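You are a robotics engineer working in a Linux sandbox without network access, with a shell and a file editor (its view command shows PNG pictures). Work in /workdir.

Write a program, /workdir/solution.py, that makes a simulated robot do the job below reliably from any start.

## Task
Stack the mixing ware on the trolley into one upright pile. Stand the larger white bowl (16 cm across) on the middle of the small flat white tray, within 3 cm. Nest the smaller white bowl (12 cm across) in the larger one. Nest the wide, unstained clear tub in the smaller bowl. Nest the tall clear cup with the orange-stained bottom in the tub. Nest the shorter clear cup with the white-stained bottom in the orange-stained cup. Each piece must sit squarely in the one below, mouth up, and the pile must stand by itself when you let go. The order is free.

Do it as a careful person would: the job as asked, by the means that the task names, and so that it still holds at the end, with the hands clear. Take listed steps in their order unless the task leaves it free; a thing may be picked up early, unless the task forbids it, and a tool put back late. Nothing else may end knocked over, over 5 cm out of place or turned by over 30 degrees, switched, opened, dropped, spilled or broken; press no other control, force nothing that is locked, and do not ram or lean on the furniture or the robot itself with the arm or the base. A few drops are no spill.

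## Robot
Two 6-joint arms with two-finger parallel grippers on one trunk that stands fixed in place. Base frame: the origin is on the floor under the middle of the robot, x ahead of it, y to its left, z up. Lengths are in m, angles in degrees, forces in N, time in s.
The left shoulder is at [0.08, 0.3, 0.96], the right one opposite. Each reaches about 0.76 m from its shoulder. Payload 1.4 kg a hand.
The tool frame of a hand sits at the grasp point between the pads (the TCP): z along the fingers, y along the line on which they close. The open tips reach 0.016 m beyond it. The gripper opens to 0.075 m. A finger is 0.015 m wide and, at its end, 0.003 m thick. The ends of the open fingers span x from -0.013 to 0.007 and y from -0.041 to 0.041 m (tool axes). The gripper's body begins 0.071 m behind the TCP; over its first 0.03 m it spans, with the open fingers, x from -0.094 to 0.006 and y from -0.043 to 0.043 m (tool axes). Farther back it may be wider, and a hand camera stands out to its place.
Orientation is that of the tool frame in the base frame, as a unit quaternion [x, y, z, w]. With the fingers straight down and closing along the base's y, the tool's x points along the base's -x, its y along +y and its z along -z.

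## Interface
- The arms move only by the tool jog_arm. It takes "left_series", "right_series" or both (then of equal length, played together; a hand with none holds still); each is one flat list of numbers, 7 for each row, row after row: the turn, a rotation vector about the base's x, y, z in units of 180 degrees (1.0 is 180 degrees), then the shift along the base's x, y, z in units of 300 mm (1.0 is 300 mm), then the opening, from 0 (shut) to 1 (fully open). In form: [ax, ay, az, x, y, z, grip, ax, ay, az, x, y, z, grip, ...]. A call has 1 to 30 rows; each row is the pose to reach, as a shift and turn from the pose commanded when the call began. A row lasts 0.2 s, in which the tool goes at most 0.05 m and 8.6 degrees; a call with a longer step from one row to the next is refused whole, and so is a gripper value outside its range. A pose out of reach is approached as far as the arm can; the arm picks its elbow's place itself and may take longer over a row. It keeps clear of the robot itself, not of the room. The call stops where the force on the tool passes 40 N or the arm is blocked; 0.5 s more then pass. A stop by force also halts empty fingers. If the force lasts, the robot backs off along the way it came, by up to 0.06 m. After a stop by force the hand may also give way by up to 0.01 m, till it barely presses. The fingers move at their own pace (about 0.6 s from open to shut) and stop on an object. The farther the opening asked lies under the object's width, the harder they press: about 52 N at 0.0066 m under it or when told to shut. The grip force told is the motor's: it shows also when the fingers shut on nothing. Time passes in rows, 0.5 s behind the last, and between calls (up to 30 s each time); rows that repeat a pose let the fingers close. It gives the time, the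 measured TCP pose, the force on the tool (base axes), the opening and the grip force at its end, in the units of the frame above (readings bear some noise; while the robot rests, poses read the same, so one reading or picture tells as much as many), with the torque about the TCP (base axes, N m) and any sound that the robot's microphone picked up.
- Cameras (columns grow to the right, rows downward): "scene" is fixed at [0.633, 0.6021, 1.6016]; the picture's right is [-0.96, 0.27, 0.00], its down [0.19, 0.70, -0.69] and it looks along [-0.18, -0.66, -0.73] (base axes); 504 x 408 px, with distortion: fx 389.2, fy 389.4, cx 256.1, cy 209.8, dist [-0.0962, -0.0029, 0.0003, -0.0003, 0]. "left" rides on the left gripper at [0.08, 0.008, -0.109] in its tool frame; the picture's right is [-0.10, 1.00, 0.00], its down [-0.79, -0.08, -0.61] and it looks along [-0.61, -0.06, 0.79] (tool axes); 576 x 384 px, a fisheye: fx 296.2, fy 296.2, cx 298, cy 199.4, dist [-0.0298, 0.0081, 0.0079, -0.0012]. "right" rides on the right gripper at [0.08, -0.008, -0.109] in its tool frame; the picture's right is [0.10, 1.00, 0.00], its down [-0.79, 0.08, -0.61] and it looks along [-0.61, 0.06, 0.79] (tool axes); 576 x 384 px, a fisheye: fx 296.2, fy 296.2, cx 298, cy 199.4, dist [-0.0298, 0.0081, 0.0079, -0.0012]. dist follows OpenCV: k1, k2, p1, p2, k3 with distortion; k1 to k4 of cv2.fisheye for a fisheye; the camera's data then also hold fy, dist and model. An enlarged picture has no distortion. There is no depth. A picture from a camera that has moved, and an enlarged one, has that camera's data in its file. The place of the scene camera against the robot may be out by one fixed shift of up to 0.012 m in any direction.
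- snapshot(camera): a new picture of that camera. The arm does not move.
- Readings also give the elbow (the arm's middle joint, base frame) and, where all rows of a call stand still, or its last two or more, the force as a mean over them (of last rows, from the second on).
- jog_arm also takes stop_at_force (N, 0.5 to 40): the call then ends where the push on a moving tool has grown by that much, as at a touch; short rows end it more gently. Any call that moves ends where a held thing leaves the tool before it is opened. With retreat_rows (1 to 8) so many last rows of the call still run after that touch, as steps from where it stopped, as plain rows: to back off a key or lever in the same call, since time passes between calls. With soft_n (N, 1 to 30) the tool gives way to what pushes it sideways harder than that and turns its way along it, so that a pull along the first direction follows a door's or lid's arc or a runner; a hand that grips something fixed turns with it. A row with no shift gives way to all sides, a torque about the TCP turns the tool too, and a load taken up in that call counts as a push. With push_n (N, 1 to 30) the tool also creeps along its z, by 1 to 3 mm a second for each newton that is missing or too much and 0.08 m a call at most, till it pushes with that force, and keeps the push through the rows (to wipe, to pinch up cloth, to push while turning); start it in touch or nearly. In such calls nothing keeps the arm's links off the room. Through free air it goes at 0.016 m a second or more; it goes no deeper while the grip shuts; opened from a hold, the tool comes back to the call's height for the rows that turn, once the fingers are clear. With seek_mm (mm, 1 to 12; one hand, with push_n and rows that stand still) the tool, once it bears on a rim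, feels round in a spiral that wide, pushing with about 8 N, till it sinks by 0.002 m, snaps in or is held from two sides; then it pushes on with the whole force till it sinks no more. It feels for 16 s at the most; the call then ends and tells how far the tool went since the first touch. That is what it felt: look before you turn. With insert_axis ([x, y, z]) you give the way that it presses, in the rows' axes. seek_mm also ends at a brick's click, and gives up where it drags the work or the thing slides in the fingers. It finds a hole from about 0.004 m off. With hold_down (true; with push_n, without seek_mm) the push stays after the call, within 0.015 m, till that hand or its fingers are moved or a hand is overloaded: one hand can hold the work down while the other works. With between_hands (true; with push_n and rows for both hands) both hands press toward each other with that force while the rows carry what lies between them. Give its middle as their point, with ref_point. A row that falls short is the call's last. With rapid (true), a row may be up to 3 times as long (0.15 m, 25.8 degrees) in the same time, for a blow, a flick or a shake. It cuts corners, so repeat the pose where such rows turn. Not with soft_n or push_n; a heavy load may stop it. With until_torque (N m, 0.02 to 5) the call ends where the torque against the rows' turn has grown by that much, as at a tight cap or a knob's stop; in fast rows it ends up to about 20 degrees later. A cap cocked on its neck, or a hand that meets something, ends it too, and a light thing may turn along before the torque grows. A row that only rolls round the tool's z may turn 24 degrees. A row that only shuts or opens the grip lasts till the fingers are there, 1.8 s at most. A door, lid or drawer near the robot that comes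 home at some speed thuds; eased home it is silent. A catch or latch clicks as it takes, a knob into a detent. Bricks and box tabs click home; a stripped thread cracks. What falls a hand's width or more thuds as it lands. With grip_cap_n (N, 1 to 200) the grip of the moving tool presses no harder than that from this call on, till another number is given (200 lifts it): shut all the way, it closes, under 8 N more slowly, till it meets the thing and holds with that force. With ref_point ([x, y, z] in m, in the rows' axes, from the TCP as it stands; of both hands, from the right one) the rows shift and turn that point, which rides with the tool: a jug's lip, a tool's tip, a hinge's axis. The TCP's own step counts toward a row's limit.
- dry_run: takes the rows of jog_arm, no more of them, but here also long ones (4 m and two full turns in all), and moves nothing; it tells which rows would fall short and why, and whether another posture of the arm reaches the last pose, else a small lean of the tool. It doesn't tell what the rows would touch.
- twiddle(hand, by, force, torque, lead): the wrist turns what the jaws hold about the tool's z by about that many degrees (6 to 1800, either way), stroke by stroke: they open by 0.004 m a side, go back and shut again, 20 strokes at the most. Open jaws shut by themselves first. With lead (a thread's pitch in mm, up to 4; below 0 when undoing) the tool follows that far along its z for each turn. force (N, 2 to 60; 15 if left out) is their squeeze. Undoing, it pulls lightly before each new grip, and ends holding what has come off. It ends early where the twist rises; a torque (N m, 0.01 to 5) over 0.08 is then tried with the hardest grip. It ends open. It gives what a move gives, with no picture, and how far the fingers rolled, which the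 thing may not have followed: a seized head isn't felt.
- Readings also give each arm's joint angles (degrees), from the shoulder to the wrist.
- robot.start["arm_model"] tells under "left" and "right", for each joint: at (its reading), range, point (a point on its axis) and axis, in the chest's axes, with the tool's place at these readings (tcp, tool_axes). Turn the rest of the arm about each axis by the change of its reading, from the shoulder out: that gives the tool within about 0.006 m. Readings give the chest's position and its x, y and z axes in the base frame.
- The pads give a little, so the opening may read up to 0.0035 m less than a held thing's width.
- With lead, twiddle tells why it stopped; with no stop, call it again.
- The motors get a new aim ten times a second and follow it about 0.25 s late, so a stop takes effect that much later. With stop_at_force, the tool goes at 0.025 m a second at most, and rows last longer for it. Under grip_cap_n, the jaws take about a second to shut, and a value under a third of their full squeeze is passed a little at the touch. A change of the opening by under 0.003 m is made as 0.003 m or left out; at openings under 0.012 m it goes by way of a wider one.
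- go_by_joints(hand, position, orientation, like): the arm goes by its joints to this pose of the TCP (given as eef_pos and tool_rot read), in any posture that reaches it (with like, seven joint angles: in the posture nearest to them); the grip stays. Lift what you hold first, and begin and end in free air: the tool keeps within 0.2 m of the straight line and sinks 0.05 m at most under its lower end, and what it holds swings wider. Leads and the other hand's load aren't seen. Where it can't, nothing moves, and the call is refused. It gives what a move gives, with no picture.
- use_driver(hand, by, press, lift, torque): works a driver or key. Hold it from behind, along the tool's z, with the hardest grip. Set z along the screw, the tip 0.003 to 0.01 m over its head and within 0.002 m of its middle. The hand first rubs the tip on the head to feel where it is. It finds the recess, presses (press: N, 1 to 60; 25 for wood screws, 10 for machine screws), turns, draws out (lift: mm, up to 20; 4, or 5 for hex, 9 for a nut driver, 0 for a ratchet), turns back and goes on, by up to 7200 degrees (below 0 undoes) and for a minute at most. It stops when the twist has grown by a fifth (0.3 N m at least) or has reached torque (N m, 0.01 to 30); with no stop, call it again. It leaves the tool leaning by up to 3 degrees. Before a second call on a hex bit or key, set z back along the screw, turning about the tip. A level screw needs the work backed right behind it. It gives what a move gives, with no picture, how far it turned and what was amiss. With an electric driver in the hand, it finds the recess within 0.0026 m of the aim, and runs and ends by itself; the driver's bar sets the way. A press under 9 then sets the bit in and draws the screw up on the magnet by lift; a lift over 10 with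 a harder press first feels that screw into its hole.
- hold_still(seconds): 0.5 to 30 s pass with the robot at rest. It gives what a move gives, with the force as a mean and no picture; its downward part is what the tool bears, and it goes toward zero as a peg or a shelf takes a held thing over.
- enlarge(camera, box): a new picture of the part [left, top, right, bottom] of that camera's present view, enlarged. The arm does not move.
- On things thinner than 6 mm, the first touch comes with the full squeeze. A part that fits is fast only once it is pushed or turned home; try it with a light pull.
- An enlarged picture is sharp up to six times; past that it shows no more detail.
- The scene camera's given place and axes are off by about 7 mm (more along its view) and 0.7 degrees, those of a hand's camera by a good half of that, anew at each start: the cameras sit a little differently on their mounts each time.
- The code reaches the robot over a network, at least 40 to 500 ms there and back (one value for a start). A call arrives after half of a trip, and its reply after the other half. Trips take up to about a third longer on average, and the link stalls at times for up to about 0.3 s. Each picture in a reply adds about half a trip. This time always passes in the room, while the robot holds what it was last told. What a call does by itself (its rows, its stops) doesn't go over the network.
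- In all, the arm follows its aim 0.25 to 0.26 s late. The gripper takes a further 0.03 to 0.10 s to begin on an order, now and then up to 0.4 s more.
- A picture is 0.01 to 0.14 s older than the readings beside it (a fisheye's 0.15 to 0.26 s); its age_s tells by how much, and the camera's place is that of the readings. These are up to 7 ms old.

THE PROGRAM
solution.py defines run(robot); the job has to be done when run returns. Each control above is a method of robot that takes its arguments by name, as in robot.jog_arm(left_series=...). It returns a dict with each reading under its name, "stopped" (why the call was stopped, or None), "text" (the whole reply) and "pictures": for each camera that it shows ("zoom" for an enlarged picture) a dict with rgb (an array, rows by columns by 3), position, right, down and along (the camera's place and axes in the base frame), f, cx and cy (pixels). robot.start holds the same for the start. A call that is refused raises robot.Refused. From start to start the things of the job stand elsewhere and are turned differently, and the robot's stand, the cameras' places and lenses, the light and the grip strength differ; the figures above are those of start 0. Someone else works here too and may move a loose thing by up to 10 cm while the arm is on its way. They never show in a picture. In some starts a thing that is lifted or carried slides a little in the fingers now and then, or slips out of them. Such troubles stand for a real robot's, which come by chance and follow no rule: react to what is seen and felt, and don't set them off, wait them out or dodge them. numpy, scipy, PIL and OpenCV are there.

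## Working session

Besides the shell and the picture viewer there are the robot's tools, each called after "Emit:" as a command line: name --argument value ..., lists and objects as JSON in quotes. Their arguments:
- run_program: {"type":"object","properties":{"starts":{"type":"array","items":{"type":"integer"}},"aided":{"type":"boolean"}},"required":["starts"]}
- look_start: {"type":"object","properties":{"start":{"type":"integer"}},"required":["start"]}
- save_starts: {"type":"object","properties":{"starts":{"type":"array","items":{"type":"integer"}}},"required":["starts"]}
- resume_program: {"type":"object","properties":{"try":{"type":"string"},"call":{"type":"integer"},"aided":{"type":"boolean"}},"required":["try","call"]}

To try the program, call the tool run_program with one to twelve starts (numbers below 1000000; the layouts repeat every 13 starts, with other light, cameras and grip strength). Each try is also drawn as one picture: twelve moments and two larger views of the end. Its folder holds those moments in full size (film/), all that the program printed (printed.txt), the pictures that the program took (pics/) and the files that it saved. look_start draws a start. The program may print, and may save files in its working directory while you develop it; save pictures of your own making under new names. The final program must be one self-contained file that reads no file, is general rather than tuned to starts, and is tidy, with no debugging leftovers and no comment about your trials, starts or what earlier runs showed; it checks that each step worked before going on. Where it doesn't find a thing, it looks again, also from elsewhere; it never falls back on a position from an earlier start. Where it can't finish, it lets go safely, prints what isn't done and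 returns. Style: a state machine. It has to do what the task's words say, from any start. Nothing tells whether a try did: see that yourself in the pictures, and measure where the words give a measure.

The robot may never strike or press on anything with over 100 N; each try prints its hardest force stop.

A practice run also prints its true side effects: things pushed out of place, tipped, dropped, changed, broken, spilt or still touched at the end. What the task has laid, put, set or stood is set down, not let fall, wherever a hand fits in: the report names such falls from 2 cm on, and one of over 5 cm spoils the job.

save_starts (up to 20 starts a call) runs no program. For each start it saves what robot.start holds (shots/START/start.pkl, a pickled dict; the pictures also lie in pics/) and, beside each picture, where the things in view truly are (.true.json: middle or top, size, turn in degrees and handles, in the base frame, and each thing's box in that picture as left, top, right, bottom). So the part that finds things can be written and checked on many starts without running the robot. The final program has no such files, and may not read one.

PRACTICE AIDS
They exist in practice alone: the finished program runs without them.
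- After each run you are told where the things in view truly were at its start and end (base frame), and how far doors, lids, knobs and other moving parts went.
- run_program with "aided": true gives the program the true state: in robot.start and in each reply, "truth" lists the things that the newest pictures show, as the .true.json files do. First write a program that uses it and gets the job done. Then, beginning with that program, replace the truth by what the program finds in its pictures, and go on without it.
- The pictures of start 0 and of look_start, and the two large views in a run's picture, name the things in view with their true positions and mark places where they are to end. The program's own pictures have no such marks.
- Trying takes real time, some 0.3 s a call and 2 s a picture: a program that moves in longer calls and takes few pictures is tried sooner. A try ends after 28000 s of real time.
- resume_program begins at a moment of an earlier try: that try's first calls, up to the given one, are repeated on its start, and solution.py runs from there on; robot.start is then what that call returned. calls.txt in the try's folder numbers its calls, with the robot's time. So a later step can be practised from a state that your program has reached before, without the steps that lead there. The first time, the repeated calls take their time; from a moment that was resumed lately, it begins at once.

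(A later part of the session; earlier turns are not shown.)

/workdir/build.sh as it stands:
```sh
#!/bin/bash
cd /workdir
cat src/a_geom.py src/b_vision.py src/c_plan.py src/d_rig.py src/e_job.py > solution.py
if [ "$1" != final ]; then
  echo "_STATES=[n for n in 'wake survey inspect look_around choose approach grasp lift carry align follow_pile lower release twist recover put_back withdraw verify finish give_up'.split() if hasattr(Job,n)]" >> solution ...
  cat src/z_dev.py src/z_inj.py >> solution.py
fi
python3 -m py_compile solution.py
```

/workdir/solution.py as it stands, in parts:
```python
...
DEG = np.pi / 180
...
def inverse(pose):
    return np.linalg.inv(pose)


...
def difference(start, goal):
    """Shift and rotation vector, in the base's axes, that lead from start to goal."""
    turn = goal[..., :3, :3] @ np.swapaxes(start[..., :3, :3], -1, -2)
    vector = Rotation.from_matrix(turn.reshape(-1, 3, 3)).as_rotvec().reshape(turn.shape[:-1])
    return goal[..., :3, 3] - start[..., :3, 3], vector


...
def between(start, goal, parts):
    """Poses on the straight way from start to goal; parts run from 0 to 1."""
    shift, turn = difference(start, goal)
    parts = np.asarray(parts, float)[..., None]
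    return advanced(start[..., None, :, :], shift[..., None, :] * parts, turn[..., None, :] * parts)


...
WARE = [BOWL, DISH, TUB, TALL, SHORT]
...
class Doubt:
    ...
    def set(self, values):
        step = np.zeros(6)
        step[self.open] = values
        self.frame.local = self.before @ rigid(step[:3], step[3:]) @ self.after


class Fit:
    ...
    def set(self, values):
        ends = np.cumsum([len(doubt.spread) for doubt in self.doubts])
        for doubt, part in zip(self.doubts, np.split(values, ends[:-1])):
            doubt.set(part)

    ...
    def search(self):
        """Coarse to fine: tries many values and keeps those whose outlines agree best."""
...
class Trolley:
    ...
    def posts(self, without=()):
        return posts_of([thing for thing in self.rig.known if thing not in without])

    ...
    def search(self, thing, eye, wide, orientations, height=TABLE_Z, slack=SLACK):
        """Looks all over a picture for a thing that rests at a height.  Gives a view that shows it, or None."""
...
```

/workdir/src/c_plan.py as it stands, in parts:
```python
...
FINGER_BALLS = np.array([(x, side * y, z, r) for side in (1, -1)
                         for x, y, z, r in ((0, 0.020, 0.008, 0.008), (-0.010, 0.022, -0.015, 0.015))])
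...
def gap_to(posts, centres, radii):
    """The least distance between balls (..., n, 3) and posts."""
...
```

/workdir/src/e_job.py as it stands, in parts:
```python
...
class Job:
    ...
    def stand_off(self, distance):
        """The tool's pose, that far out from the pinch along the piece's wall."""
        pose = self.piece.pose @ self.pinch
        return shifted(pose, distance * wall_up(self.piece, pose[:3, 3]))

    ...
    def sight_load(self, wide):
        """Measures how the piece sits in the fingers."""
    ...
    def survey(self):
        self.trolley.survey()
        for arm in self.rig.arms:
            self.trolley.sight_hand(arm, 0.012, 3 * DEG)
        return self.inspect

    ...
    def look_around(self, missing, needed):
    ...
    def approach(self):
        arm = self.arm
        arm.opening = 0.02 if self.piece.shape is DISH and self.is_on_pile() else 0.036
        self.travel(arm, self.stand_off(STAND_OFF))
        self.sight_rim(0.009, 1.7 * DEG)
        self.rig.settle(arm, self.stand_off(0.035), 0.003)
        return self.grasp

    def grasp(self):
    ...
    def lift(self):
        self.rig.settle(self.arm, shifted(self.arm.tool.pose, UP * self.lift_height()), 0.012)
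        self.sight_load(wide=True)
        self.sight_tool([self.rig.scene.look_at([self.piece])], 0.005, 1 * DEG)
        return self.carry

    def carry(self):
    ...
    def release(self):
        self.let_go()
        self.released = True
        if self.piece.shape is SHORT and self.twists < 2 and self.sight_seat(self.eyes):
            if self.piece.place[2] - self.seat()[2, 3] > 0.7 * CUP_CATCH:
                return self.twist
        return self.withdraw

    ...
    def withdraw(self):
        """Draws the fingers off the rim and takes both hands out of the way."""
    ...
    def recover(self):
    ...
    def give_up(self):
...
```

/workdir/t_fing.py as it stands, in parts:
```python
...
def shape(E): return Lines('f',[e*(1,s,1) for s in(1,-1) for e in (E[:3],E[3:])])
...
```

```bash
cd /workdir && cat src/e_job.py; cat src/z_dev.py
```

```text
# ----------------------------------------------------------------- the job

# For each piece: how deep it is pinched, how far its foot rests above the foot
# of the thing below, and how far off that thing's middle it may sit.
PINCH_DEPTH = {BOWL: 0.022, DISH: 0.019, TUB: 0.022, TALL: 0.022, SHORT: 0.013}
SEAT_HEIGHT = {BOWL: 0.012, DISH: 0.004, TUB: 0.0225, TALL: 0.0035, SHORT: 0.020}
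SEAT_PLAY = {BOWL: 0.015, DISH: 0.010, TUB: 0.010, TALL: 0.010, SHORT: 0.012}
SEAT_LEAN = 6 * DEG
CUP_CATCH = 0.022  # how far above its seat the shorter cup may catch in the taller one
TURNS = rigid(turn=UP * np.arange(0, 360, 10)[:, None] * DEG)
STAND_OFF = 0.045
HOVER = 0.025
EMPTY_GRIP = 0.0006
MOST_SETBACKS = 7


def top_of(thing):
    return thing.place[2] + (SEAT_HEIGHT[BOWL] if thing.shape is TRAY else thing.shape.height)


def seat_of(piece, base):
    """Where a piece belongs on the thing below."""
    return rigid(apply(base.pose, UP[None] * SEAT_HEIGHT[piece.shape])[0])


def sits_squarely(piece, base):
    off = piece.place - seat_of(piece, base)[:3, 3]
    return (np.hypot(*off[:2]) < SEAT_PLAY[piece.shape] and lean_of(piece.pose) < SEAT_LEAN
            and -0.008 < off[2] < 0.008 + CUP_CATCH * (piece.shape is SHORT))


class Job:
    """The state machine.  Each state does one step, checks it and returns the next state.

    After wake and survey, each piece goes through
        inspect, choose, approach, grasp, lift, carry, align, lower, release, withdraw, verify.
    A step that fails raises Setback, which leads through recover (and put_back) to withdraw.
    """

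    def __init__(self, robot):
        self.rig = Rig(robot)
        self.trolley = Trolley(self.rig)
        self.order = [self.trolley.things[shape] for shape in (TRAY, *WARE)]
        self.level = 0          # how many pieces are in the pile
        self.setbacks = []      # what has gone wrong with the present piece
        self.shunned = []       # the pinches with which it went wrong
        self.spots = {}         # where on the trolley each piece was taken from
        self.arm = None         # the arm that handles it
        self.pinch = None       # the open tool at its rim, in its frame
        self.grip = None        # the shut tool, likewise
        self.turn = None        # how it is turned on the pile
        self.twists = 0
        self.at_rim = self.handled = self.released = False

    def run(self):
        state = self.wake
        while state:
            try:
                state = state()
            except (Setback, self.rig.robot.Refused) as setback:
                self.setbacks.append(str(setback))
                state = self.recover if len(self.setbacks) < MOST_SETBACKS + 4 else self.give_up

    # -- what the states share

    @property
    def piece(self):
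        return self.order[self.level + 1]

    @property
    def base(self):
        return self.order[self.level]

    @property
    def pile(self):
        return self.order[:self.level + 1]

    @property
    def idle(self):
        return next(arm for arm in self.rig.arms if arm is not self.arm)

    @property
    def eyes(self):
        return [self.rig.scene] + [arm.eye for arm in self.rig.arms if arm.is_home()]

    def seat(self):
        return seat_of(self.piece, self.base)

    def is_on_pile(self):
        return np.hypot(*(self.piece.place - self.base.place)[:2]) < 0.06

    def hover_height(self):
        """How far above its seat the piece is clear of the pile."""
        return max(top_of(thing) for thing in self.pile) - self.seat()[2, 3] + HOVER

    def lift_height(self):
        """How far the piece has to rise straight up to be free."""
        return self.hover_height() + self.seat()[2, 3] - self.piece.place[2] if self.is_on_pile() else 0.03

    def stand_off(self, distance):
        """The tool's pose, that far out from the pinch along the piece's wall."""
        pose = self.piece.pose @ self.pinch
        return shifted(pose, distance * wall_up(self.piece, pose[:3, 3]))

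    def over_seat(self, height):
        """The tool's pose that holds the piece upright, that far above its seat."""
        return shifted(self.seat() @ self.turn @ inverse(self.piece.local), UP * height)

    def pose_cost(self, arm, poses, touched):
        strain, gap = judge(arm, poses, self.trolley.posts([self.piece, *touched]), posts_of(touched))
        return (strain + crowding(gap)) / 2

    def placing_cost(self, arm, poses, spare=-0.005):
        """The cost of tool poses that seat the piece, with that much height to spare above the pile."""
        heights = (0, self.hover_height() - 0.015, self.hover_height() + spare)
        cost = sum(self.pose_cost(arm, shifted(poses, UP * height), self.pile) for height in heights)
        _, centres, radii = arm_balls(arm, poses)
        hidden = behind_balls(self.rig.scene.frame.place, apply(self.seat(), self.piece.shape.hull), centres, radii)
        return cost + 4 * hidden.mean(-1)

    def travel(self, arm, goal, insist=False):
        """Takes a tool, and the piece if it holds it, to a pose along a clear way."""
        held = self.level < len(WARE) and self.piece.parent is arm.tool
        load = apply(self.piece.local, self.piece.shape.hull) if held else None
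        corners, clear = find_route(arm, goal, self.trolley.posts([self.piece] if held else []), load)
        if not (clear or insist):
            raise Setback("there is no clear way")
        self.rig.follow(arm, corners, 0.03 if held else 0.045)

    def sight_rim(self, shift, turn):
        """Corrects the tool by its own camera, and makes sure that the piece is before it."""
        view = self.trolley.sight_hand(self.arm, shift, turn)
        Fit([(view, self.piece)], [Doubt(self.arm.tool, 0.003, 0.3 * DEG)]).solve()
        if support(view, self.piece) < FAINT:
            raise Setback(f"the {self.piece.shape.name} is not where it was")

    def check_grip(self):
        if self.arm.width < EMPTY_GRIP:
            raise Setback(f"the {self.piece.shape.name} is not in the fingers")

    def sight_load(self, wide):
        """Measures how the piece sits in the fingers."""
        piece = self.piece
        self.check_grip()
        view = self.arm.eye.look()
        best = (0, piece.local)
        for shift, turn in [(0.001, 1.5 * DEG), (0.003, 6 * DEG), (0.006, 12 * DEG)][wide:]:
            piece.local = best[1]
            Fit([(view, piece)], [Doubt(piece, shift, turn, self.pinch[:3, 3])]).solve()
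            best = max(best, (support(view, piece) - 0.2 * turn, piece.local), key=lambda entry: entry[0])
            if best[0] > LIKELY:
                break
        piece.local = best[1]
        if best[0] < 0.8 * FAINT:
            raise Setback(f"the {piece.shape.name} has turned in the fingers")

    def sight_tool(self, views, shift, turn):
        """Corrects the tool by where other cameras see the piece that it holds."""
        fit = Fit([(view, self.piece) for view in views], [Doubt(self.arm.tool, shift, turn)]).solve()
        if max(support(view, self.piece) for view in views) < 0.8 * FAINT:
            fit.undo()

    def sight_seat(self, eyes):
        """Looks for the piece in its seat.  Gives the eye that sees it there, or None."""
        if self.piece.shape is SHORT:
            return next((eye for eye in eyes if self.sight_inner_rim(eye)), None)
        return self.trolley.confirm(self.piece, eyes, self.seat(), FAINT if self.released else LIKELY, 0.004, 4 * DEG)

    def sight_inner_rim(self, eye):
        """Inside the taller cup only the rim of the shorter one shows clearly: tries it at every height."""
        outer = Frame(shape=TALL)
        _, view = self.trolley.measure(outer, eye, self.base.pose, 0.003, 2 * DEG)
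        rims = [Frame(rigid(UP * height), outer, SHORT_RIM) for height in np.arange(0.016, 0.05, 0.004)]
        for rim in rims:
            Fit([(view, rim)], [Doubt(rim, (0.001, 0.001, 0.0015), 0)]).polish((3, 2, 2))
        score, local = max(((support(view, rim), rim.local) for rim in rims), key=lambda entry: entry[0])
        if score < (FAINT + LIKELY) / 2:
            return False
        self.trolley.stand(outer, eye, self.base.place[2], level=False)
        self.base.local = outer.local
        self.piece.local = shifted(self.piece.local, (outer.pose @ local)[:3, 3] - self.piece.place)
        return True

    def track_pile(self):
        """Finds the top of the pile, and which of the things under it have moved along.  Tells whether it did."""
        base, before = self.base, self.base.place
        heights = [before[2], TABLE_Z] if self.level else [TABLE_Z]
        if not any(self.trolley.locate(base, self.eyes, height) for height in heights):
            return False
        shift = (base.place - before) * (1, 1, 0)
        for thing in self.pile[:-1]:
            if np.linalg.norm(shift) < 0.006 or not self.trolley.confirm(thing, self.eyes[:1], thing.pose):
                thing.local = shifted(thing.local, shift)
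        return True

    def is_pile_sound(self):
        return self.level == 0 or sits_squarely(self.base, self.pile[-2])

    def look_at_pile(self):
        return [eye.look_at([self.piece, self.base]) for eye in (self.rig.scene, self.idle.eye)]

    # -- the states

    def wake(self):
        """Finds the hands' cameras by the fingers that they show, and raises both hands out of the way."""
        courses = {}
        for arm in self.rig.arms:
            camera = arm.eye.frame
            Fit([(arm.eye.first, Frame(parent=arm.tool, shape=FINGERS))], [Doubt(camera, 0.003, 0.3 * DEG)]).solve()
            arm.opening = 0.036
            mount = rigid(camera.local[:3, 3])
            raised = shifted(arm.read @ mount, (0, -0.012 * arm.side, 0.035))
            tilted = advanced(raised, UP * 0.125, np.array([0, -42 * DEG, 0]))
            course = np.vstack([between(arm.read @ mount, raised, [0.5, 1]), between(raised, tilted, np.arange(1, 8) / 7)])
            course = course @ inverse(mount)
            courses[arm] = np.vstack([course, between(course[-1], arm.home, np.minimum(np.arange(1, 12) / 10, 1))])
        self.rig.play(courses)
        return self.survey

    def survey(self):
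        self.trolley.survey()
        for arm in self.rig.arms:
            self.trolley.sight_hand(arm, 0.012, 3 * DEG)
        return self.inspect

    def verify(self):
        """Goes up a level if the piece sits in its seat.  A bowl that fell on the tray is set down anew."""
        piece, seat = self.piece, self.seat()
        eye = self.is_on_pile() and self.sight_seat(self.eyes)
        if eye and sits_squarely(piece, self.base) and (self.released or piece.shape is not BOWL):
            if piece.shape is not SHORT:
                self.trolley.stand(piece, eye, seat[2, 3], level=False)
            self.level += 1
            self.setbacks, self.shunned = [], []
        elif self.released:
            self.setbacks.append(f"the {piece.shape.name} did not sit squarely")
        self.handled = self.released = False
        return self.finish if self.level == len(WARE) else self.inspect

    def inspect(self):
        """Makes sure of the pile, and finds everything that is still loose."""
        if len(self.setbacks) >= MOST_SETBACKS:
            return self.give_up
        if self.level and self.setbacks and self.track_pile() and not self.is_pile_sound():
            self.level -= 1
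            return self.inspect
        needed = [self.piece] + ([self.base] if self.level == 0 else [])
        missing = [thing for thing in self.trolley.things.values()
                   if (thing in needed or thing not in self.pile) and not self.trolley.locate(thing, self.eyes)]
        if any(thing in needed or thing not in self.rig.known for thing in missing):
            return self.look_around(missing, needed)
        return self.choose

    def look_around(self, missing, needed):
        for arm in self.rig.arms:
            if missing:
                self.travel(arm, arm.lookout)
                self.trolley.sight_hand(arm, 0.006, 1.5 * DEG)
                missing = [thing for thing in missing if not self.trolley.locate(thing, [arm.eye])]
                self.travel(arm, arm.home, insist=True)
        for thing in needed:
            if thing in missing:
                self.setbacks += [f"the {thing.shape.name} is nowhere to be seen"] * 3
                return self.inspect
        return self.choose

    def choose(self):
        """Picks the arm and the pinch with which the piece is best taken and set down."""
        piece = self.piece
        opened, shut, awkward = pinch_poses(piece.shape, PINCH_DEPTH[piece.shape])
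        pinches, grips = TURNS[:, None] @ opened, TURNS[:, None] @ shut
        poses = piece.pose @ pinches
        back = TURNS[:, :3, :3] @ wall_up(Frame(shape=piece.shape), UP + (1, 0, 0)) @ piece.pose[:3, :3].T
        touched = [piece, *self.pile] if self.is_on_pile() else [piece]
        if self.level and self.is_on_pile():
            awkward = awkward + crowding(gap_to_wall(self.base, apply(poses, FINGER_BACKS)), least=0.001)
        options = []
        for arm in self.rig.arms:
            cost = awkward + self.placing_cost(arm, self.seat() @ grips, spare=0.02).min(0)
            for way in (0 * UP, STAND_OFF * back[:, None], self.lift_height() * UP):
                cost = cost + self.pose_cost(arm, shifted(poses, way), touched)
            for other, pinch in self.shunned:
                cost = cost + (other is arm) * np.exp(-(np.linalg.norm(difference(pinch, pinches)[1], axis=-1) / 0.6) ** 2)
            best = np.unravel_index(cost.argmin(), cost.shape)
            options.append((cost[best], arm, pinches[best], grips[best]))
        cost, self.arm, self.pinch, self.grip = min(options, key=lambda option: option[0])
        if cost > BARRED / 2:
            raise Setback(f"no hand can take the {piece.shape.name}")
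        return self.approach

    def approach(self):
        arm = self.arm
        arm.opening = 0.02 if self.piece.shape is DISH and self.is_on_pile() else 0.036
        self.travel(arm, self.stand_off(STAND_OFF))
        self.sight_rim(0.009, 1.7 * DEG)
        self.rig.settle(arm, self.stand_off(0.035), 0.003)
        return self.grasp

    def grasp(self):
        rig, arm, piece = self.rig, self.arm, self.piece
        self.at_rim = True
        rig.nudge(arm, self.stand_off(0.004))
        self.sight_rim(0.003, 0.7 * DEG)
        if rig.settle(arm, self.stand_off(0), 0.0018) > 0.009:
            raise Setback(f"the fingers do not get over the rim of the {piece.shape.name}")
        rig.set_opening(arm, 0.0)
        self.check_grip()
        if piece not in self.spots or not self.is_on_pile():
            self.spots[piece] = rigid((*piece.middle[:2], TABLE_Z))
        piece.local = piece.pose @ self.pinch @ inverse(self.grip)
        piece.hang_on(arm.tool)
        self.handled = True
        return self.lift

    def lift(self):
        self.rig.settle(self.arm, shifted(self.arm.tool.pose, UP * self.lift_height()), 0.012)
        self.sight_load(wide=True)
        self.sight_tool([self.rig.scene.look_at([self.piece])], 0.005, 1 * DEG)
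        return self.carry

    def carry(self):
        arm = self.arm
        poses = self.seat() @ TURNS @ inverse(self.piece.local)
        cost = self.placing_cost(arm, poses) + 0.3 * np.linalg.norm(difference(arm.tool.pose, poses)[1], axis=-1) ** 2
        if cost.min() > BARRED / 2:
            raise Setback(f"the {self.piece.shape.name} cannot be set down as it is held")
        self.turn = TURNS[cost.argmin()]
        self.travel(arm, self.over_seat(self.hover_height()))
        return self.align

    def align(self):
        """Makes sure that the pile is still there, and brings the piece upright over its middle."""
        base, height = self.base, self.hover_height()
        self.sight_load(wide=True)
        views = self.look_at_pile()
        Fit([(views[1], thing) for thing in self.pile], [Doubt(self.idle.tool, 0.002, 0.4 * DEG)]).solve()
        self.sight_tool(views, 0.008, 2 * DEG)
        if max(support(view, base) for view in views) < FAINT:
            return self.follow_pile
        if lean_of(self.piece.pose) > 12 * DEG:
            self.setbacks.append(f"the {self.piece.shape.name} slid in the fingers")
            return self.carry if len(self.setbacks) < MOST_SETBACKS else self.put_back
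        self.rig.settle(self.arm, self.over_seat(height - 0.012), 0.002)
        return self.lower

    def follow_pile(self):
        """The pile is not under the piece: finds where it has gone."""
        self.setbacks.append(f"the {self.base.shape.name} is not where it was")
        if len(self.setbacks) < MOST_SETBACKS and self.track_pile() and self.is_pile_sound():
            return self.carry
        return self.put_back

    def lower(self):
        """Sinks the piece towards its seat by one step, after measuring it."""
        rig, arm = self.rig, self.arm
        self.sight_load(wide=False)
        self.sight_tool(self.look_at_pile(), 0.002, 0.7 * DEG)
        lowest = self.lowest_height()
        left = self.piece.place[2] - self.seat()[2, 3] - lowest
        if left > 0.025:
            rig.nudge(arm, self.over_seat(lowest + max(0.012, left - 0.05)))
            if self.piece.place[2] - self.seat()[2, 3] - lowest > left - 0.002:
                self.setbacks.append(f"the {self.piece.shape.name} does not go down")
            return self.lower if len(self.setbacks) < MOST_SETBACKS else self.put_back
        rig.settle(arm, self.over_seat(lowest), 0.0018)
        self.check_grip()
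        return self.release

    def lowest_height(self):
        """How near to its seat the fingers can bring the piece: none fits between the two cups."""
        if self.piece.shape is not SHORT:
            return 0.0
        tip = apply(self.over_seat(0), np.insert(PAD_OUTLINE, 1, 0, axis=1))[:, 2].min()
        return max(CUP_CATCH + 0.003, top_of(self.base) + 0.002 - tip)

    def release(self):
        self.let_go()
        self.released = True
        if self.piece.shape is SHORT and self.twists < 2 and self.sight_seat(self.eyes):
            if self.piece.place[2] - self.seat()[2, 3] > 0.7 * CUP_CATCH:
                return self.twist
        return self.withdraw

    def twist(self):
        """The cup has caught above its seat: eases it up and turns it a little, so that it can slide home."""
        rig, arm = self.rig, self.arm
        self.twists += 1
        rig.set_opening(arm, 0.0)
        if arm.width < EMPTY_GRIP:
            self.let_go()
            return self.withdraw
        self.piece.hang_on(arm.tool)
        rig.settle(arm, shifted(arm.tool.pose, UP * 0.014), 0.005)
        height = self.piece.place[2] - self.seat()[2, 3]
        turns = rigid(turn=UP * (yaw_of(self.piece.pose) + np.array([[17], [-17]]) * DEG))
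        self.turn = turns[self.placing_cost(arm, self.seat() @ turns @ inverse(self.piece.local)).argmin()]
        rig.settle(arm, self.over_seat(height), 0.003)
        return self.lower

    def let_go(self):
        self.piece.hang_on(None)
        self.rig.set_opening(self.arm, 0.017 if self.piece.shape is DISH else 0.028)

    def withdraw(self):
        """Draws the fingers off the rim and takes both hands out of the way."""
        if self.at_rim:
            self.at_rim = False
            arm = self.arm
            self.rig.nudge(arm, shifted(arm.tool.pose, (STAND_OFF + 0.005) * wall_up(self.piece, arm.tool.place)))
        for arm in self.rig.arms:
            if not arm.is_home():
                self.travel(arm, arm.home, insist=True)
                self.trolley.sight_hand(arm, 0.008, 2 * DEG)
        if not self.rig.known:
            return self.survey
        return self.verify if self.handled else self.inspect

    def recover(self):
        if self.arm:
            self.shunned.append((self.arm, self.pinch))
        if self.at_rim and self.piece.parent and self.arm.width > EMPTY_GRIP:
            return self.put_back
        if self.at_rim:
            self.let_go()
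        return self.withdraw

    def put_back(self):
        """Stands the piece on the trolley where it was taken."""
        rig, arm = self.rig, self.arm
        with suppress(Setback):
            self.sight_load(wide=True)
        if self.is_on_pile():
            rig.nudge(arm, shifted(arm.tool.pose, UP * max(self.lift_height(), 0)))
        poses = self.spots[self.piece] @ TURNS @ inverse(self.piece.local)
        cost = self.pose_cost(arm, poses, []) + 0.3 * np.linalg.norm(difference(arm.tool.pose, poses)[1], axis=-1) ** 2
        self.travel(arm, shifted(poses[cost.argmin()], UP * 0.03), insist=True)
        self.sight_tool([rig.scene.look_at([self.piece])], 0.006, 1.5 * DEG)
        with suppress(Setback):
            rig.settle(arm, poses[cost.argmin()], 0.003)
        self.let_go()
        return self.withdraw

    def finish(self):
        """Measures the finished pile against the tray."""
        tray, bowl = self.order[:2]
        for thing in (tray, bowl):
            height = thing.place[2]
            eye = self.trolley.confirm(thing, self.eyes, thing.pose, FAINT)
            if not eye:
                print(f"Not confirmed: the {thing.shape.name} is not to be seen under the pile.")
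                return None
            self.trolley.stand(thing, eye, height)
        off = np.hypot(*(bowl.place - tray.place)[:2])
        print(f"{'Done' if off < 0.03 else 'Not done'}: the pile stands {100 * off:.1f} cm from the middle of the tray.")
        return None

    def give_up(self):
        if self.at_rim:
            with suppress(Setback, self.rig.robot.Refused):
                self.let_go()
                self.withdraw()
        print(f"Stopped: {self.setbacks[-1]}.")
        for below, shape in list(zip((TRAY, *WARE), WARE))[self.level:]:
            print(f"Not done: the {shape.name} does not sit in its place on the {below.name}.")
        return None


def run(robot):
    Job(robot).run()


# ======================= DEV HOOKS (not in the final file) =======================
import pickle as _pk, time as _time, traceback as _tb
np.set_printoptions(precision=1, suppress=True, linewidth=170)
_SH={'bowl':BOWL,'dish':DISH,'tub':TUB,'tall':TALL,'short':SHORT,'tray':TRAY,'tin':TIN}
_NM={v:k for k,v in _SH.items()}; _NM[FINGERS]='fingers'; _NM[SHORT_RIM]='rim'
_LOG=[]; _TRUTH={}; _OUT=open('dev.txt','w'); _PICS=[]; _ST={'job':None,'n':0,'state':''}
def _say(*a): print(*a,file=_OUT,flush=True)
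def _truth(rep):
    for o in rep.get('truth') or []:
        n={'mixing bowl':'bowl','weighing dish':'dish','clear tub':'tub','brush tin':'tin'}.get(o['name'])
        if o['name']=='mixing cup': n='tall' if max(o['size'])>0.125 else 'short'
        if o['name']=='mixing tray' and o['size'][0]<0.25: n='tray'
        if n: _TRUTH[n]=o
class _Proxy:
    def __init__(s,r): s._r=r; s.start=r.start; s.Refused=r.Refused; _LOG.append(('start',{},r.start)); _truth(r.start)
    def __getattr__(s,k):
        f=getattr(s._r,k)
        def g(**kw):
            rep=f(**kw); _ST['n']+=1; _LOG.append((k,kw,rep)); _truth(rep)
            for p in rep.get('pictures',{}).values(): p['n']=_ST['n']
            if k=='jog_arm':
                for a in _ST['job'].rig.arms:
                    if a.name+'_series' in kw:
                        r=np.array(kw[a.name+'_series'][-7:]); sh,tu=difference(advanced(a.aim,r[3:6]*.3,r[:3]*np.pi),a.reading(rep))
                        _say('   #%d t%.1f jog %s rows %d'%(_ST['n'],rep['time'],a.name[0],len(kw[a.name+'_series'])//7),np.array(rep[a.name+'_eef_pos'])*1e3,'lag',sh*1e3,'%.1f'%np.degrees(np.linalg.norm(tu)),'F',rep[a.name+'_contact_force'],'w %.4f %.0f'%(rep[a.name+'_grip_width'],rep[a.name+'_gripper_force']),rep['stopped'] or '',*[str(v)[:70] for kk,v in rep.items() if 'out of reach' in kk or 'sound' in kk or 'hear' in kk])
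            return rep
        return g
def _desc(t):
    n=_NM[t.shape]; c=apply(t.pose,t.shape.middle[None]*(t.shape is not TRAY))[0]
    s='%s %s lean %.1f'%(n,c*1e3,np.degrees(lean_of(t.pose)))
    if n in _TRUTH: s+=' (true %s tilt %s err %s)'%(np.array(_TRUTH[n]['centre'])*1e3,_TRUTH[n]['tilt'],(c-_TRUTH[n]['centre'])*1e3)
    return s
_polish=Fit.polish
def _polish2(self,*a,**k):
    r=_polish(self,*a,**k)
    sup=[]
    if not self.sights or self.sights[0][1].shape is SHORT_RIM: return r
    for v,t in self.sights:
        tr=Trace(v,t,72)
        if len(tr.pixels)>=10 or len(self.sights)<3: sup.append('%s %.2f/%.1f'%(_NM[t.shape],tr.support(),tr.share))
    d=self.doubts[0]; who=_NM.get(d.frame.shape,'cam/tool'); x=np.zeros(6); x[d.open]=self.values[:d.open.sum()]
    v=self.sights[0][0]
    _say('   #%s fit %s in %s'%(v.picture.get('n',0),who,'scene' if v.camera.parent is None else 'hand'+('Z' if 'model' not in v.picture else '')),x[:3]*1e3,np.degrees(x[3:]),' '.join(sup),'|',_desc(self.sights[0][1]) if len({id(t) for _,t in self.sights})==1 and self.sights[0][1].shape is not FINGERS else '')
    for v in {id(w):w for w,_ in self.sights}.values():
        _PICS.append((v.picture.get('n',0),_ST['state'],[Trace(w,t,72).pixels.astype(np.float32) for w,t in self.sights if w is v],[(_NM[t.shape],t.pose.copy()) for w,t in self.sights if w is v],v.camera.pose.copy(),v.picture))
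    return r
Fit.polish=_polish2
def _wrap(name):
    f=getattr(Job,name)
    def g(self,*a,**k):
        _ST['state']=name; _say('==',name,'level',self.level)
        try: r=f(self,*a,**k)
        except Exception as e:
            _say('!! SETBACK',name,'level',self.level,repr(e)); print('SB',name,self.level,str(e)[:90]); raise
        if name=='choose' and r==self.approach:
            P=self.piece.pose@self.pinch; _say('   arm',self.arm.name,'at',P[:3,3]*1e3,'z',(P[:3,2]*100).round(),'x',(P[:3,0]*100).round())
        if name in('twist','follow_pile','look_around'): print(name,self.level)
        if name in('inspect',):
            for t in self.rig.known: _say('     ',_desc(t))
            if self.setbacks: _say('   setbacks',self.setbacks)
        return r
    g.__name__=name; setattr(Job,name,g)
for _n in _STATES: _wrap(_n)
_init=Job.__init__
def _init2(self,robot): _ST['job']=self; _init(self,robot)
Job.__init__=_init2
_run=run
def run(robot):
    t0=_time.process_time()
    try: _run(_Proxy(robot))
    except Exception: _say(_tb.format_exc()); print('CRASH',_tb.format_exc()[-300:])
    _say('level',_ST['job'].level,'cpu',_time.process_time()-t0)
    _pk.dump((_LOG,_PICS),open('log.pkl','wb'))
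```

```bash
cd /workdir && ./build.sh final && awk 'length>120{print FILENAME": "FNR": "length": "$0}' src/[a-e]_*.py; python3 -m pyflakes solution.py 2>&1 | head; python3 - <<'E'
import re,ast
s=open('solution.py').read()
t=ast.parse(s)
names=set()
for n in ast.walk(t):
    if isinstance(n,(ast.FunctionDef,ast.ClassDef)): names.add(n.name)
for n in t.body:
    if isinstance(n,ast.Assign):
        for x in ast.walk(n.targets[0]):
            if isinstance(x,ast.Name): names.add(x.id)
for n in ast.walk(t):
    if isinstance(n,ast.Attribute) and isinstance(n.ctx,ast.Store): names.add(n.attr)
for n in sorted(names):
    c=len(re.findall(r'\b'+n+r'\b',s))
    if c<2: print('unused',n)
E
grep -n -B3 '^# -----' solution.py | head -60
```

```text
src/c_plan.py: 14: 131: PAD_OUTLINE = np.vstack([np.linspace((0.006, -0.03), (0.006, 0.0155), 24), np.linspace((-0.0064, 0.0136), (-0.0283, -0.0158), 18)])
src/c_plan.py: 47: 132:     centres = np.stack([wrist + 0.045 * front, knuckle] + [knuckle + part * (elbow - knuckle) for part in (0.25, 0.5, 0.75, 1)], -2)
src/c_plan.py: 63: 121:             posts.append((inverse(thing.pose), 0, shape.height, max(shape.wall[0, 0], 0.7 * shape.radius), shape.radius))
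src/c_plan.py: 92: 121:     gaps = [gap_to(posts, body, radii), gap_to(touched, body, radii) + 0.015, gap_to(posts, fingers, FINGER_BALLS[:, 3]),
src/c_plan.py: 154: 125:         corners = np.concatenate([np.broadcast_to(start, (240, 1, 4, 4)), corners, np.broadcast_to(goal, (240, 1, 4, 4))], 1)
src/e_job.py: 214: 123:             course = np.vstack([between(arm.read @ mount, raised, [0.5, 1]), between(raised, tilted, np.arange(1, 8) / 7)])
src/e_job.py: 283: 123:                 cost = cost + (other is arm) * np.exp(-(np.linalg.norm(difference(pinch, pinches)[1], axis=-1) / 0.6) ** 2)
src/e_job.py: 454: 121:         print(f"{'Done' if off < 0.03 else 'Not done'}: the pile stands {100 * off:.1f} cm from the middle of the tray.")
python3.13: No module named pyflakes
15-DEG = np.pi / 180
16-
17-
18:# ---------------------------------------------------------------- geometry
--
107-        self.parent = parent
108-
109-
110:# ------------------------------------------------------------------ shapes
--
224-OPAQUE = [BOWL, DISH, TIN]
225-
226-
227:# ------------------------------------------------------------------ vision
--
514-    return best
515-
516-
517:# ---------------------------------------------------------------- planning
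--
678-    return corners[order[0], 1:], cost[order[0]] < BARRED
679-
680-
681:# --------------------------------------------------------------- the robot
--
804-        self.play({arm: np.array([arm.aim] * 2)})
805-
806-
807:# ------------------------------------------------------------- the trolley
--
917-        return bool(eye)
918-
919-
920:# ----------------------------------------------------------------- the job
```

```bash
cd /workdir && cp -r src src_before_tidy && python3 - <<'E'
def sub(f, pairs):
    s=open(f).read()
    for a,b in pairs:
        assert s.count(a)==1,(f,a,s.count(a))
        s=s.replace(a,b)
    open(f,'w').write(s)
sub('src/c_plan.py',[
("PAD_OUTLINE = np.vstack([np.linspace((0.006, -0.03), (0.006, 0.0155), 24), np.linspace((-0.0064, 0.0136), (-0.0283, -0.0158), 18)])\nLONGEST_BITE = 0.036\nWRIST",
 "PAD_OUTLINE = np.vstack([np.linspace((0.006, -0.03), (0.006, 0.0155), 24),\n                         np.linspace((-0.0064, 0.0136), (-0.0283, -0.0158), 18)])\nLONGEST_BITE = 0.036\n# The wrist in the tool's frame, and the lengths of the arm's links.\nWRIST"),
("    centres = np.stack([wrist + 0.045 * front, knuckle] + [knuckle + part * (elbow - knuckle) for part in (0.25, 0.5, 0.75, 1)], -2)\n",
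 "    forearm = [knuckle + part * (elbow - knuckle) for part in (0, 0.25, 0.5, 0.75, 1)]\n    centres = np.stack([wrist + 0.045 * front, *forearm], -2)\n"),
("            posts.append((inverse(thing.pose), 0, shape.height, max(shape.wall[0, 0], 0.7 * shape.radius), shape.radius))\n",
 "            foot = max(shape.wall[0, 0], 0.7 * shape.radius)\n            posts.append((inverse(thing.pose), 0, shape.height, foot, shape.radius))\n"),
("    gaps = [gap_to(posts, body, radii), gap_to(touched, body, radii) + 0.015, gap_to(posts, fingers, FINGER_BALLS[:, 3]),\n",
 "    gaps = [gap_to(posts, body, radii), gap_to(touched, body, radii) + 0.015,\n            gap_to(posts, fingers, FINGER_BALLS[:, 3]),\n"),
("        corners = np.concatenate([np.broadcast_to(start, (240, 1, 4, 4)), corners, np.broadcast_to(goal, (240, 1, 4, 4))], 1)\n",
 "        corners = np.insert(corners, [0, 3], [start, goal], axis=1)\n"),
])
sub('src/e_job.py',[
("""            course = np.vstack([between(arm.read @ mount, raised, [0.5, 1]), between(raised, tilted, np.arange(1, 8) / 7)])
            course = course @ inverse(mount)
""","""            course = np.vstack([between(arm.read @ mount, raised, [0.5, 1]),
                                between(raised, tilted, np.arange(1, 8) / 7)]) @ inverse(mount)
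"""),
("""                cost = cost + (other is arm) * np.exp(-(np.linalg.norm(difference(pinch, pinches)[1], axis=-1) / 0.6) ** 2)
""","""                unlike = np.linalg.norm(difference(pinch, pinches)[1], axis=-1)
                cost = cost + (other is arm) * np.exp(-(unlike / 0.6) ** 2)
"""),
("""        print(f"{'Done' if off < 0.03 else 'Not done'}: the pile stands {100 * off:.1f} cm from the middle of the tray.")
""","""        verdict = "Done" if off < TRAY_PLAY else "Not done"
        print(f"{verdict}: the pile stands {100 * off:.1f} cm from the middle of the tray.")
"""),
("SEAT_LEAN = 6 * DEG\n","SEAT_LEAN = 6 * DEG\nTRAY_PLAY = 0.03\n"),
("""    A step that fails raises Setback, which leads through recover (and put_back) to withdraw.
""","""    Side ways are look_around (a thing is not seen), follow_pile (the pile has moved) and twist (a cup has caught).
    A step that fails raises Setback, which leads through recover (and put_back) to withdraw.
    The last state is finish or give_up.
"""),
("""    def survey(self):
        self.trolley.survey()
""","""    def survey(self):
        \"\"\"Finds the things on the trolley, and the hands against them.\"\"\"
        self.trolley.survey()
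"""),
("""    def look_around(self, missing, needed):
""","""    def look_around(self, missing, needed):
        \"\"\"Looks for missing things with each hand's camera from over the trolley.\"\"\"
"""),
("""    def approach(self):
""","""    def approach(self):
        \"\"\"Brings the open fingers over the piece's rim, and makes sure that it is still there.\"\"\"
"""),
("""    def grasp(self):
""","""    def grasp(self):
        \"\"\"Sinks the fingers astride the rim and shuts them on it.\"\"\"
"""),
("""    def lift(self):
""","""    def lift(self):
        \"\"\"Raises the piece a little, and makes sure that it has come along.\"\"\"
"""),
("""    def carry(self):
""","""    def carry(self):
        \"\"\"Takes the piece over the pile, turned as suits the arm best.\"\"\"
"""),
("""    def release(self):
""","""    def release(self):
        \"\"\"Opens the fingers, and sees whether the last cup has slid home.\"\"\"
"""),
("""    def recover(self):
""","""    def recover(self):
        \"\"\"Gets the hand free after a step has failed.\"\"\"
"""),
("""    def give_up(self):
""","""    def give_up(self):
        \"\"\"Lets go, and tells what is not done.\"\"\"
"""),
("""        if not self.rig.known:
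            return self.survey
        return self.verify if self.handled else self.inspect
""","""        if not self.rig.known:
            return self.survey
        if self.level == len(WARE):
            return self.finish
        return self.verify if self.handled else self.inspect
"""),
])
s=open('src/e_job.py').read()
# helpers go with the other shared parts; verify goes after withdraw
import re
def cut(name):
    global s
    m=re.search(r'    def %s\(self.*?\n\n(?=    def |\ndef )'%name,s,re.S)
    s=s[:m.start()]+s[m.end():]
    return m.group(0)
low=cut('lowest_height'); lg=cut('let_go'); ver=cut('verify')
s=s.replace("    def stand_off(self, distance):",low+"    def stand_off(self, distance):")
s=s.replace("    def sight_load(self, wide):",lg+"    def sight_load(self, wide):")
s=s.replace("    def recover(self):",ver+"    def recover(self):")
open('src/e_job.py','w').write(s)
E
python3 - <<'E'
import numpy as np
c=np.random.rand(240,3,4,4); s=np.random.rand(4,4); g=np.random.rand(4,4)
a=np.concatenate([np.broadcast_to(s,(240,1,4,4)),c,np.broadcast_to(g,(240,1,4,4))],1)
b=np.insert(c,[0,3],[s,g],axis=1)
print(a.shape,b.shape,np.abs(a-b).max())
E
cd /workdir && ./build.sh final && awk 'length>120{print FILENAME": "FNR": "length": "$0}' solution.py; diff <(sort src/e_job.py) <(sort src_before_tidy/e_job.py) | head -70; grep -n '    def ' src/e_job.py | awk '{print $3}' | tr '\n' ' '
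```

```text
(240, 5, 4, 4) (240, 5, 4, 4) 0.0
62d61
<                                 between(raised, tilted, np.arange(1, 8) / 7)]) @ inverse(mount)
65c64
<                 cost = cost + (other is arm) * np.exp(-(unlike / 0.6) ** 2)
---
>                 cost = cost + (other is arm) * np.exp(-(np.linalg.norm(difference(pinch, pinches)[1], axis=-1) / 0.6) ** 2)
86d84
<                 unlike = np.linalg.norm(difference(pinch, pinches)[1], axis=-1)
98c96,97
<             course = np.vstack([between(arm.read @ mount, raised, [0.5, 1]),
---
>             course = course @ inverse(mount)
>             course = np.vstack([between(arm.read @ mount, raised, [0.5, 1]), between(raised, tilted, np.arange(1, 8) / 7)])
133d131
<             return self.finish
162d159
<         """Brings the open fingers over the piece's rim, and makes sure that it is still there."""
167d163
<         """Finds the things on the trolley, and the hands against them."""
169d164
<         """Gets the hand free after a step has failed."""
175,176d169
<         """Lets go, and tells what is not done."""
<         """Looks for missing things with each hand's camera from over the trolley."""
182d174
<         """Opens the fingers, and sees whether the last cup has slid home."""
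184,185d175
<         """Raises the piece a little, and makes sure that it has come along."""
<         """Sinks the fingers astride the rim and shuts them on it."""
189d178
<         """Takes the piece over the pile, turned as suits the arm best."""
256d244
<         if self.level == len(WARE):
285c273
<         print(f"{verdict}: the pile stands {100 * off:.1f} cm from the middle of the tray.")
---
>         print(f"{'Done' if off < 0.03 else 'Not done'}: the pile stands {100 * off:.1f} cm from the middle of the tray.")
394d381
<         verdict = "Done" if off < TRAY_PLAY else "Not done"
414,415d400
<     Side ways are look_around (a thing is not seen), follow_pile (the pile has moved) and twist (a cup has caught).
<     The last state is finish or give_up.
479d463
< TRAY_PLAY = 0.03
__init__(self, run(self): piece(self): base(self): pile(self): idle(self): eyes(self): seat(self): is_on_pile(self): hover_height(self): lift_height(self): lowest_height(self): stand_off(self, over_seat(self, pose_cost(self, placing_cost(self, travel(self, sight_rim(self, check_grip(self): let_go(self): sight_load(self, sight_tool(self, sight_seat(self, sight_inner_rim(self, track_pile(self): is_pile_sound(self): look_at_pile(self): wake(self): survey(self): inspect(self): look_around(self, choose(self): approach(self): grasp(self): lift(self): carry(self): align(self): follow_pile(self): lower(self): release(self): twist(self): withdraw(self): verify(self): recover(self): put_back(self): finish(self): give_up(self): 
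```

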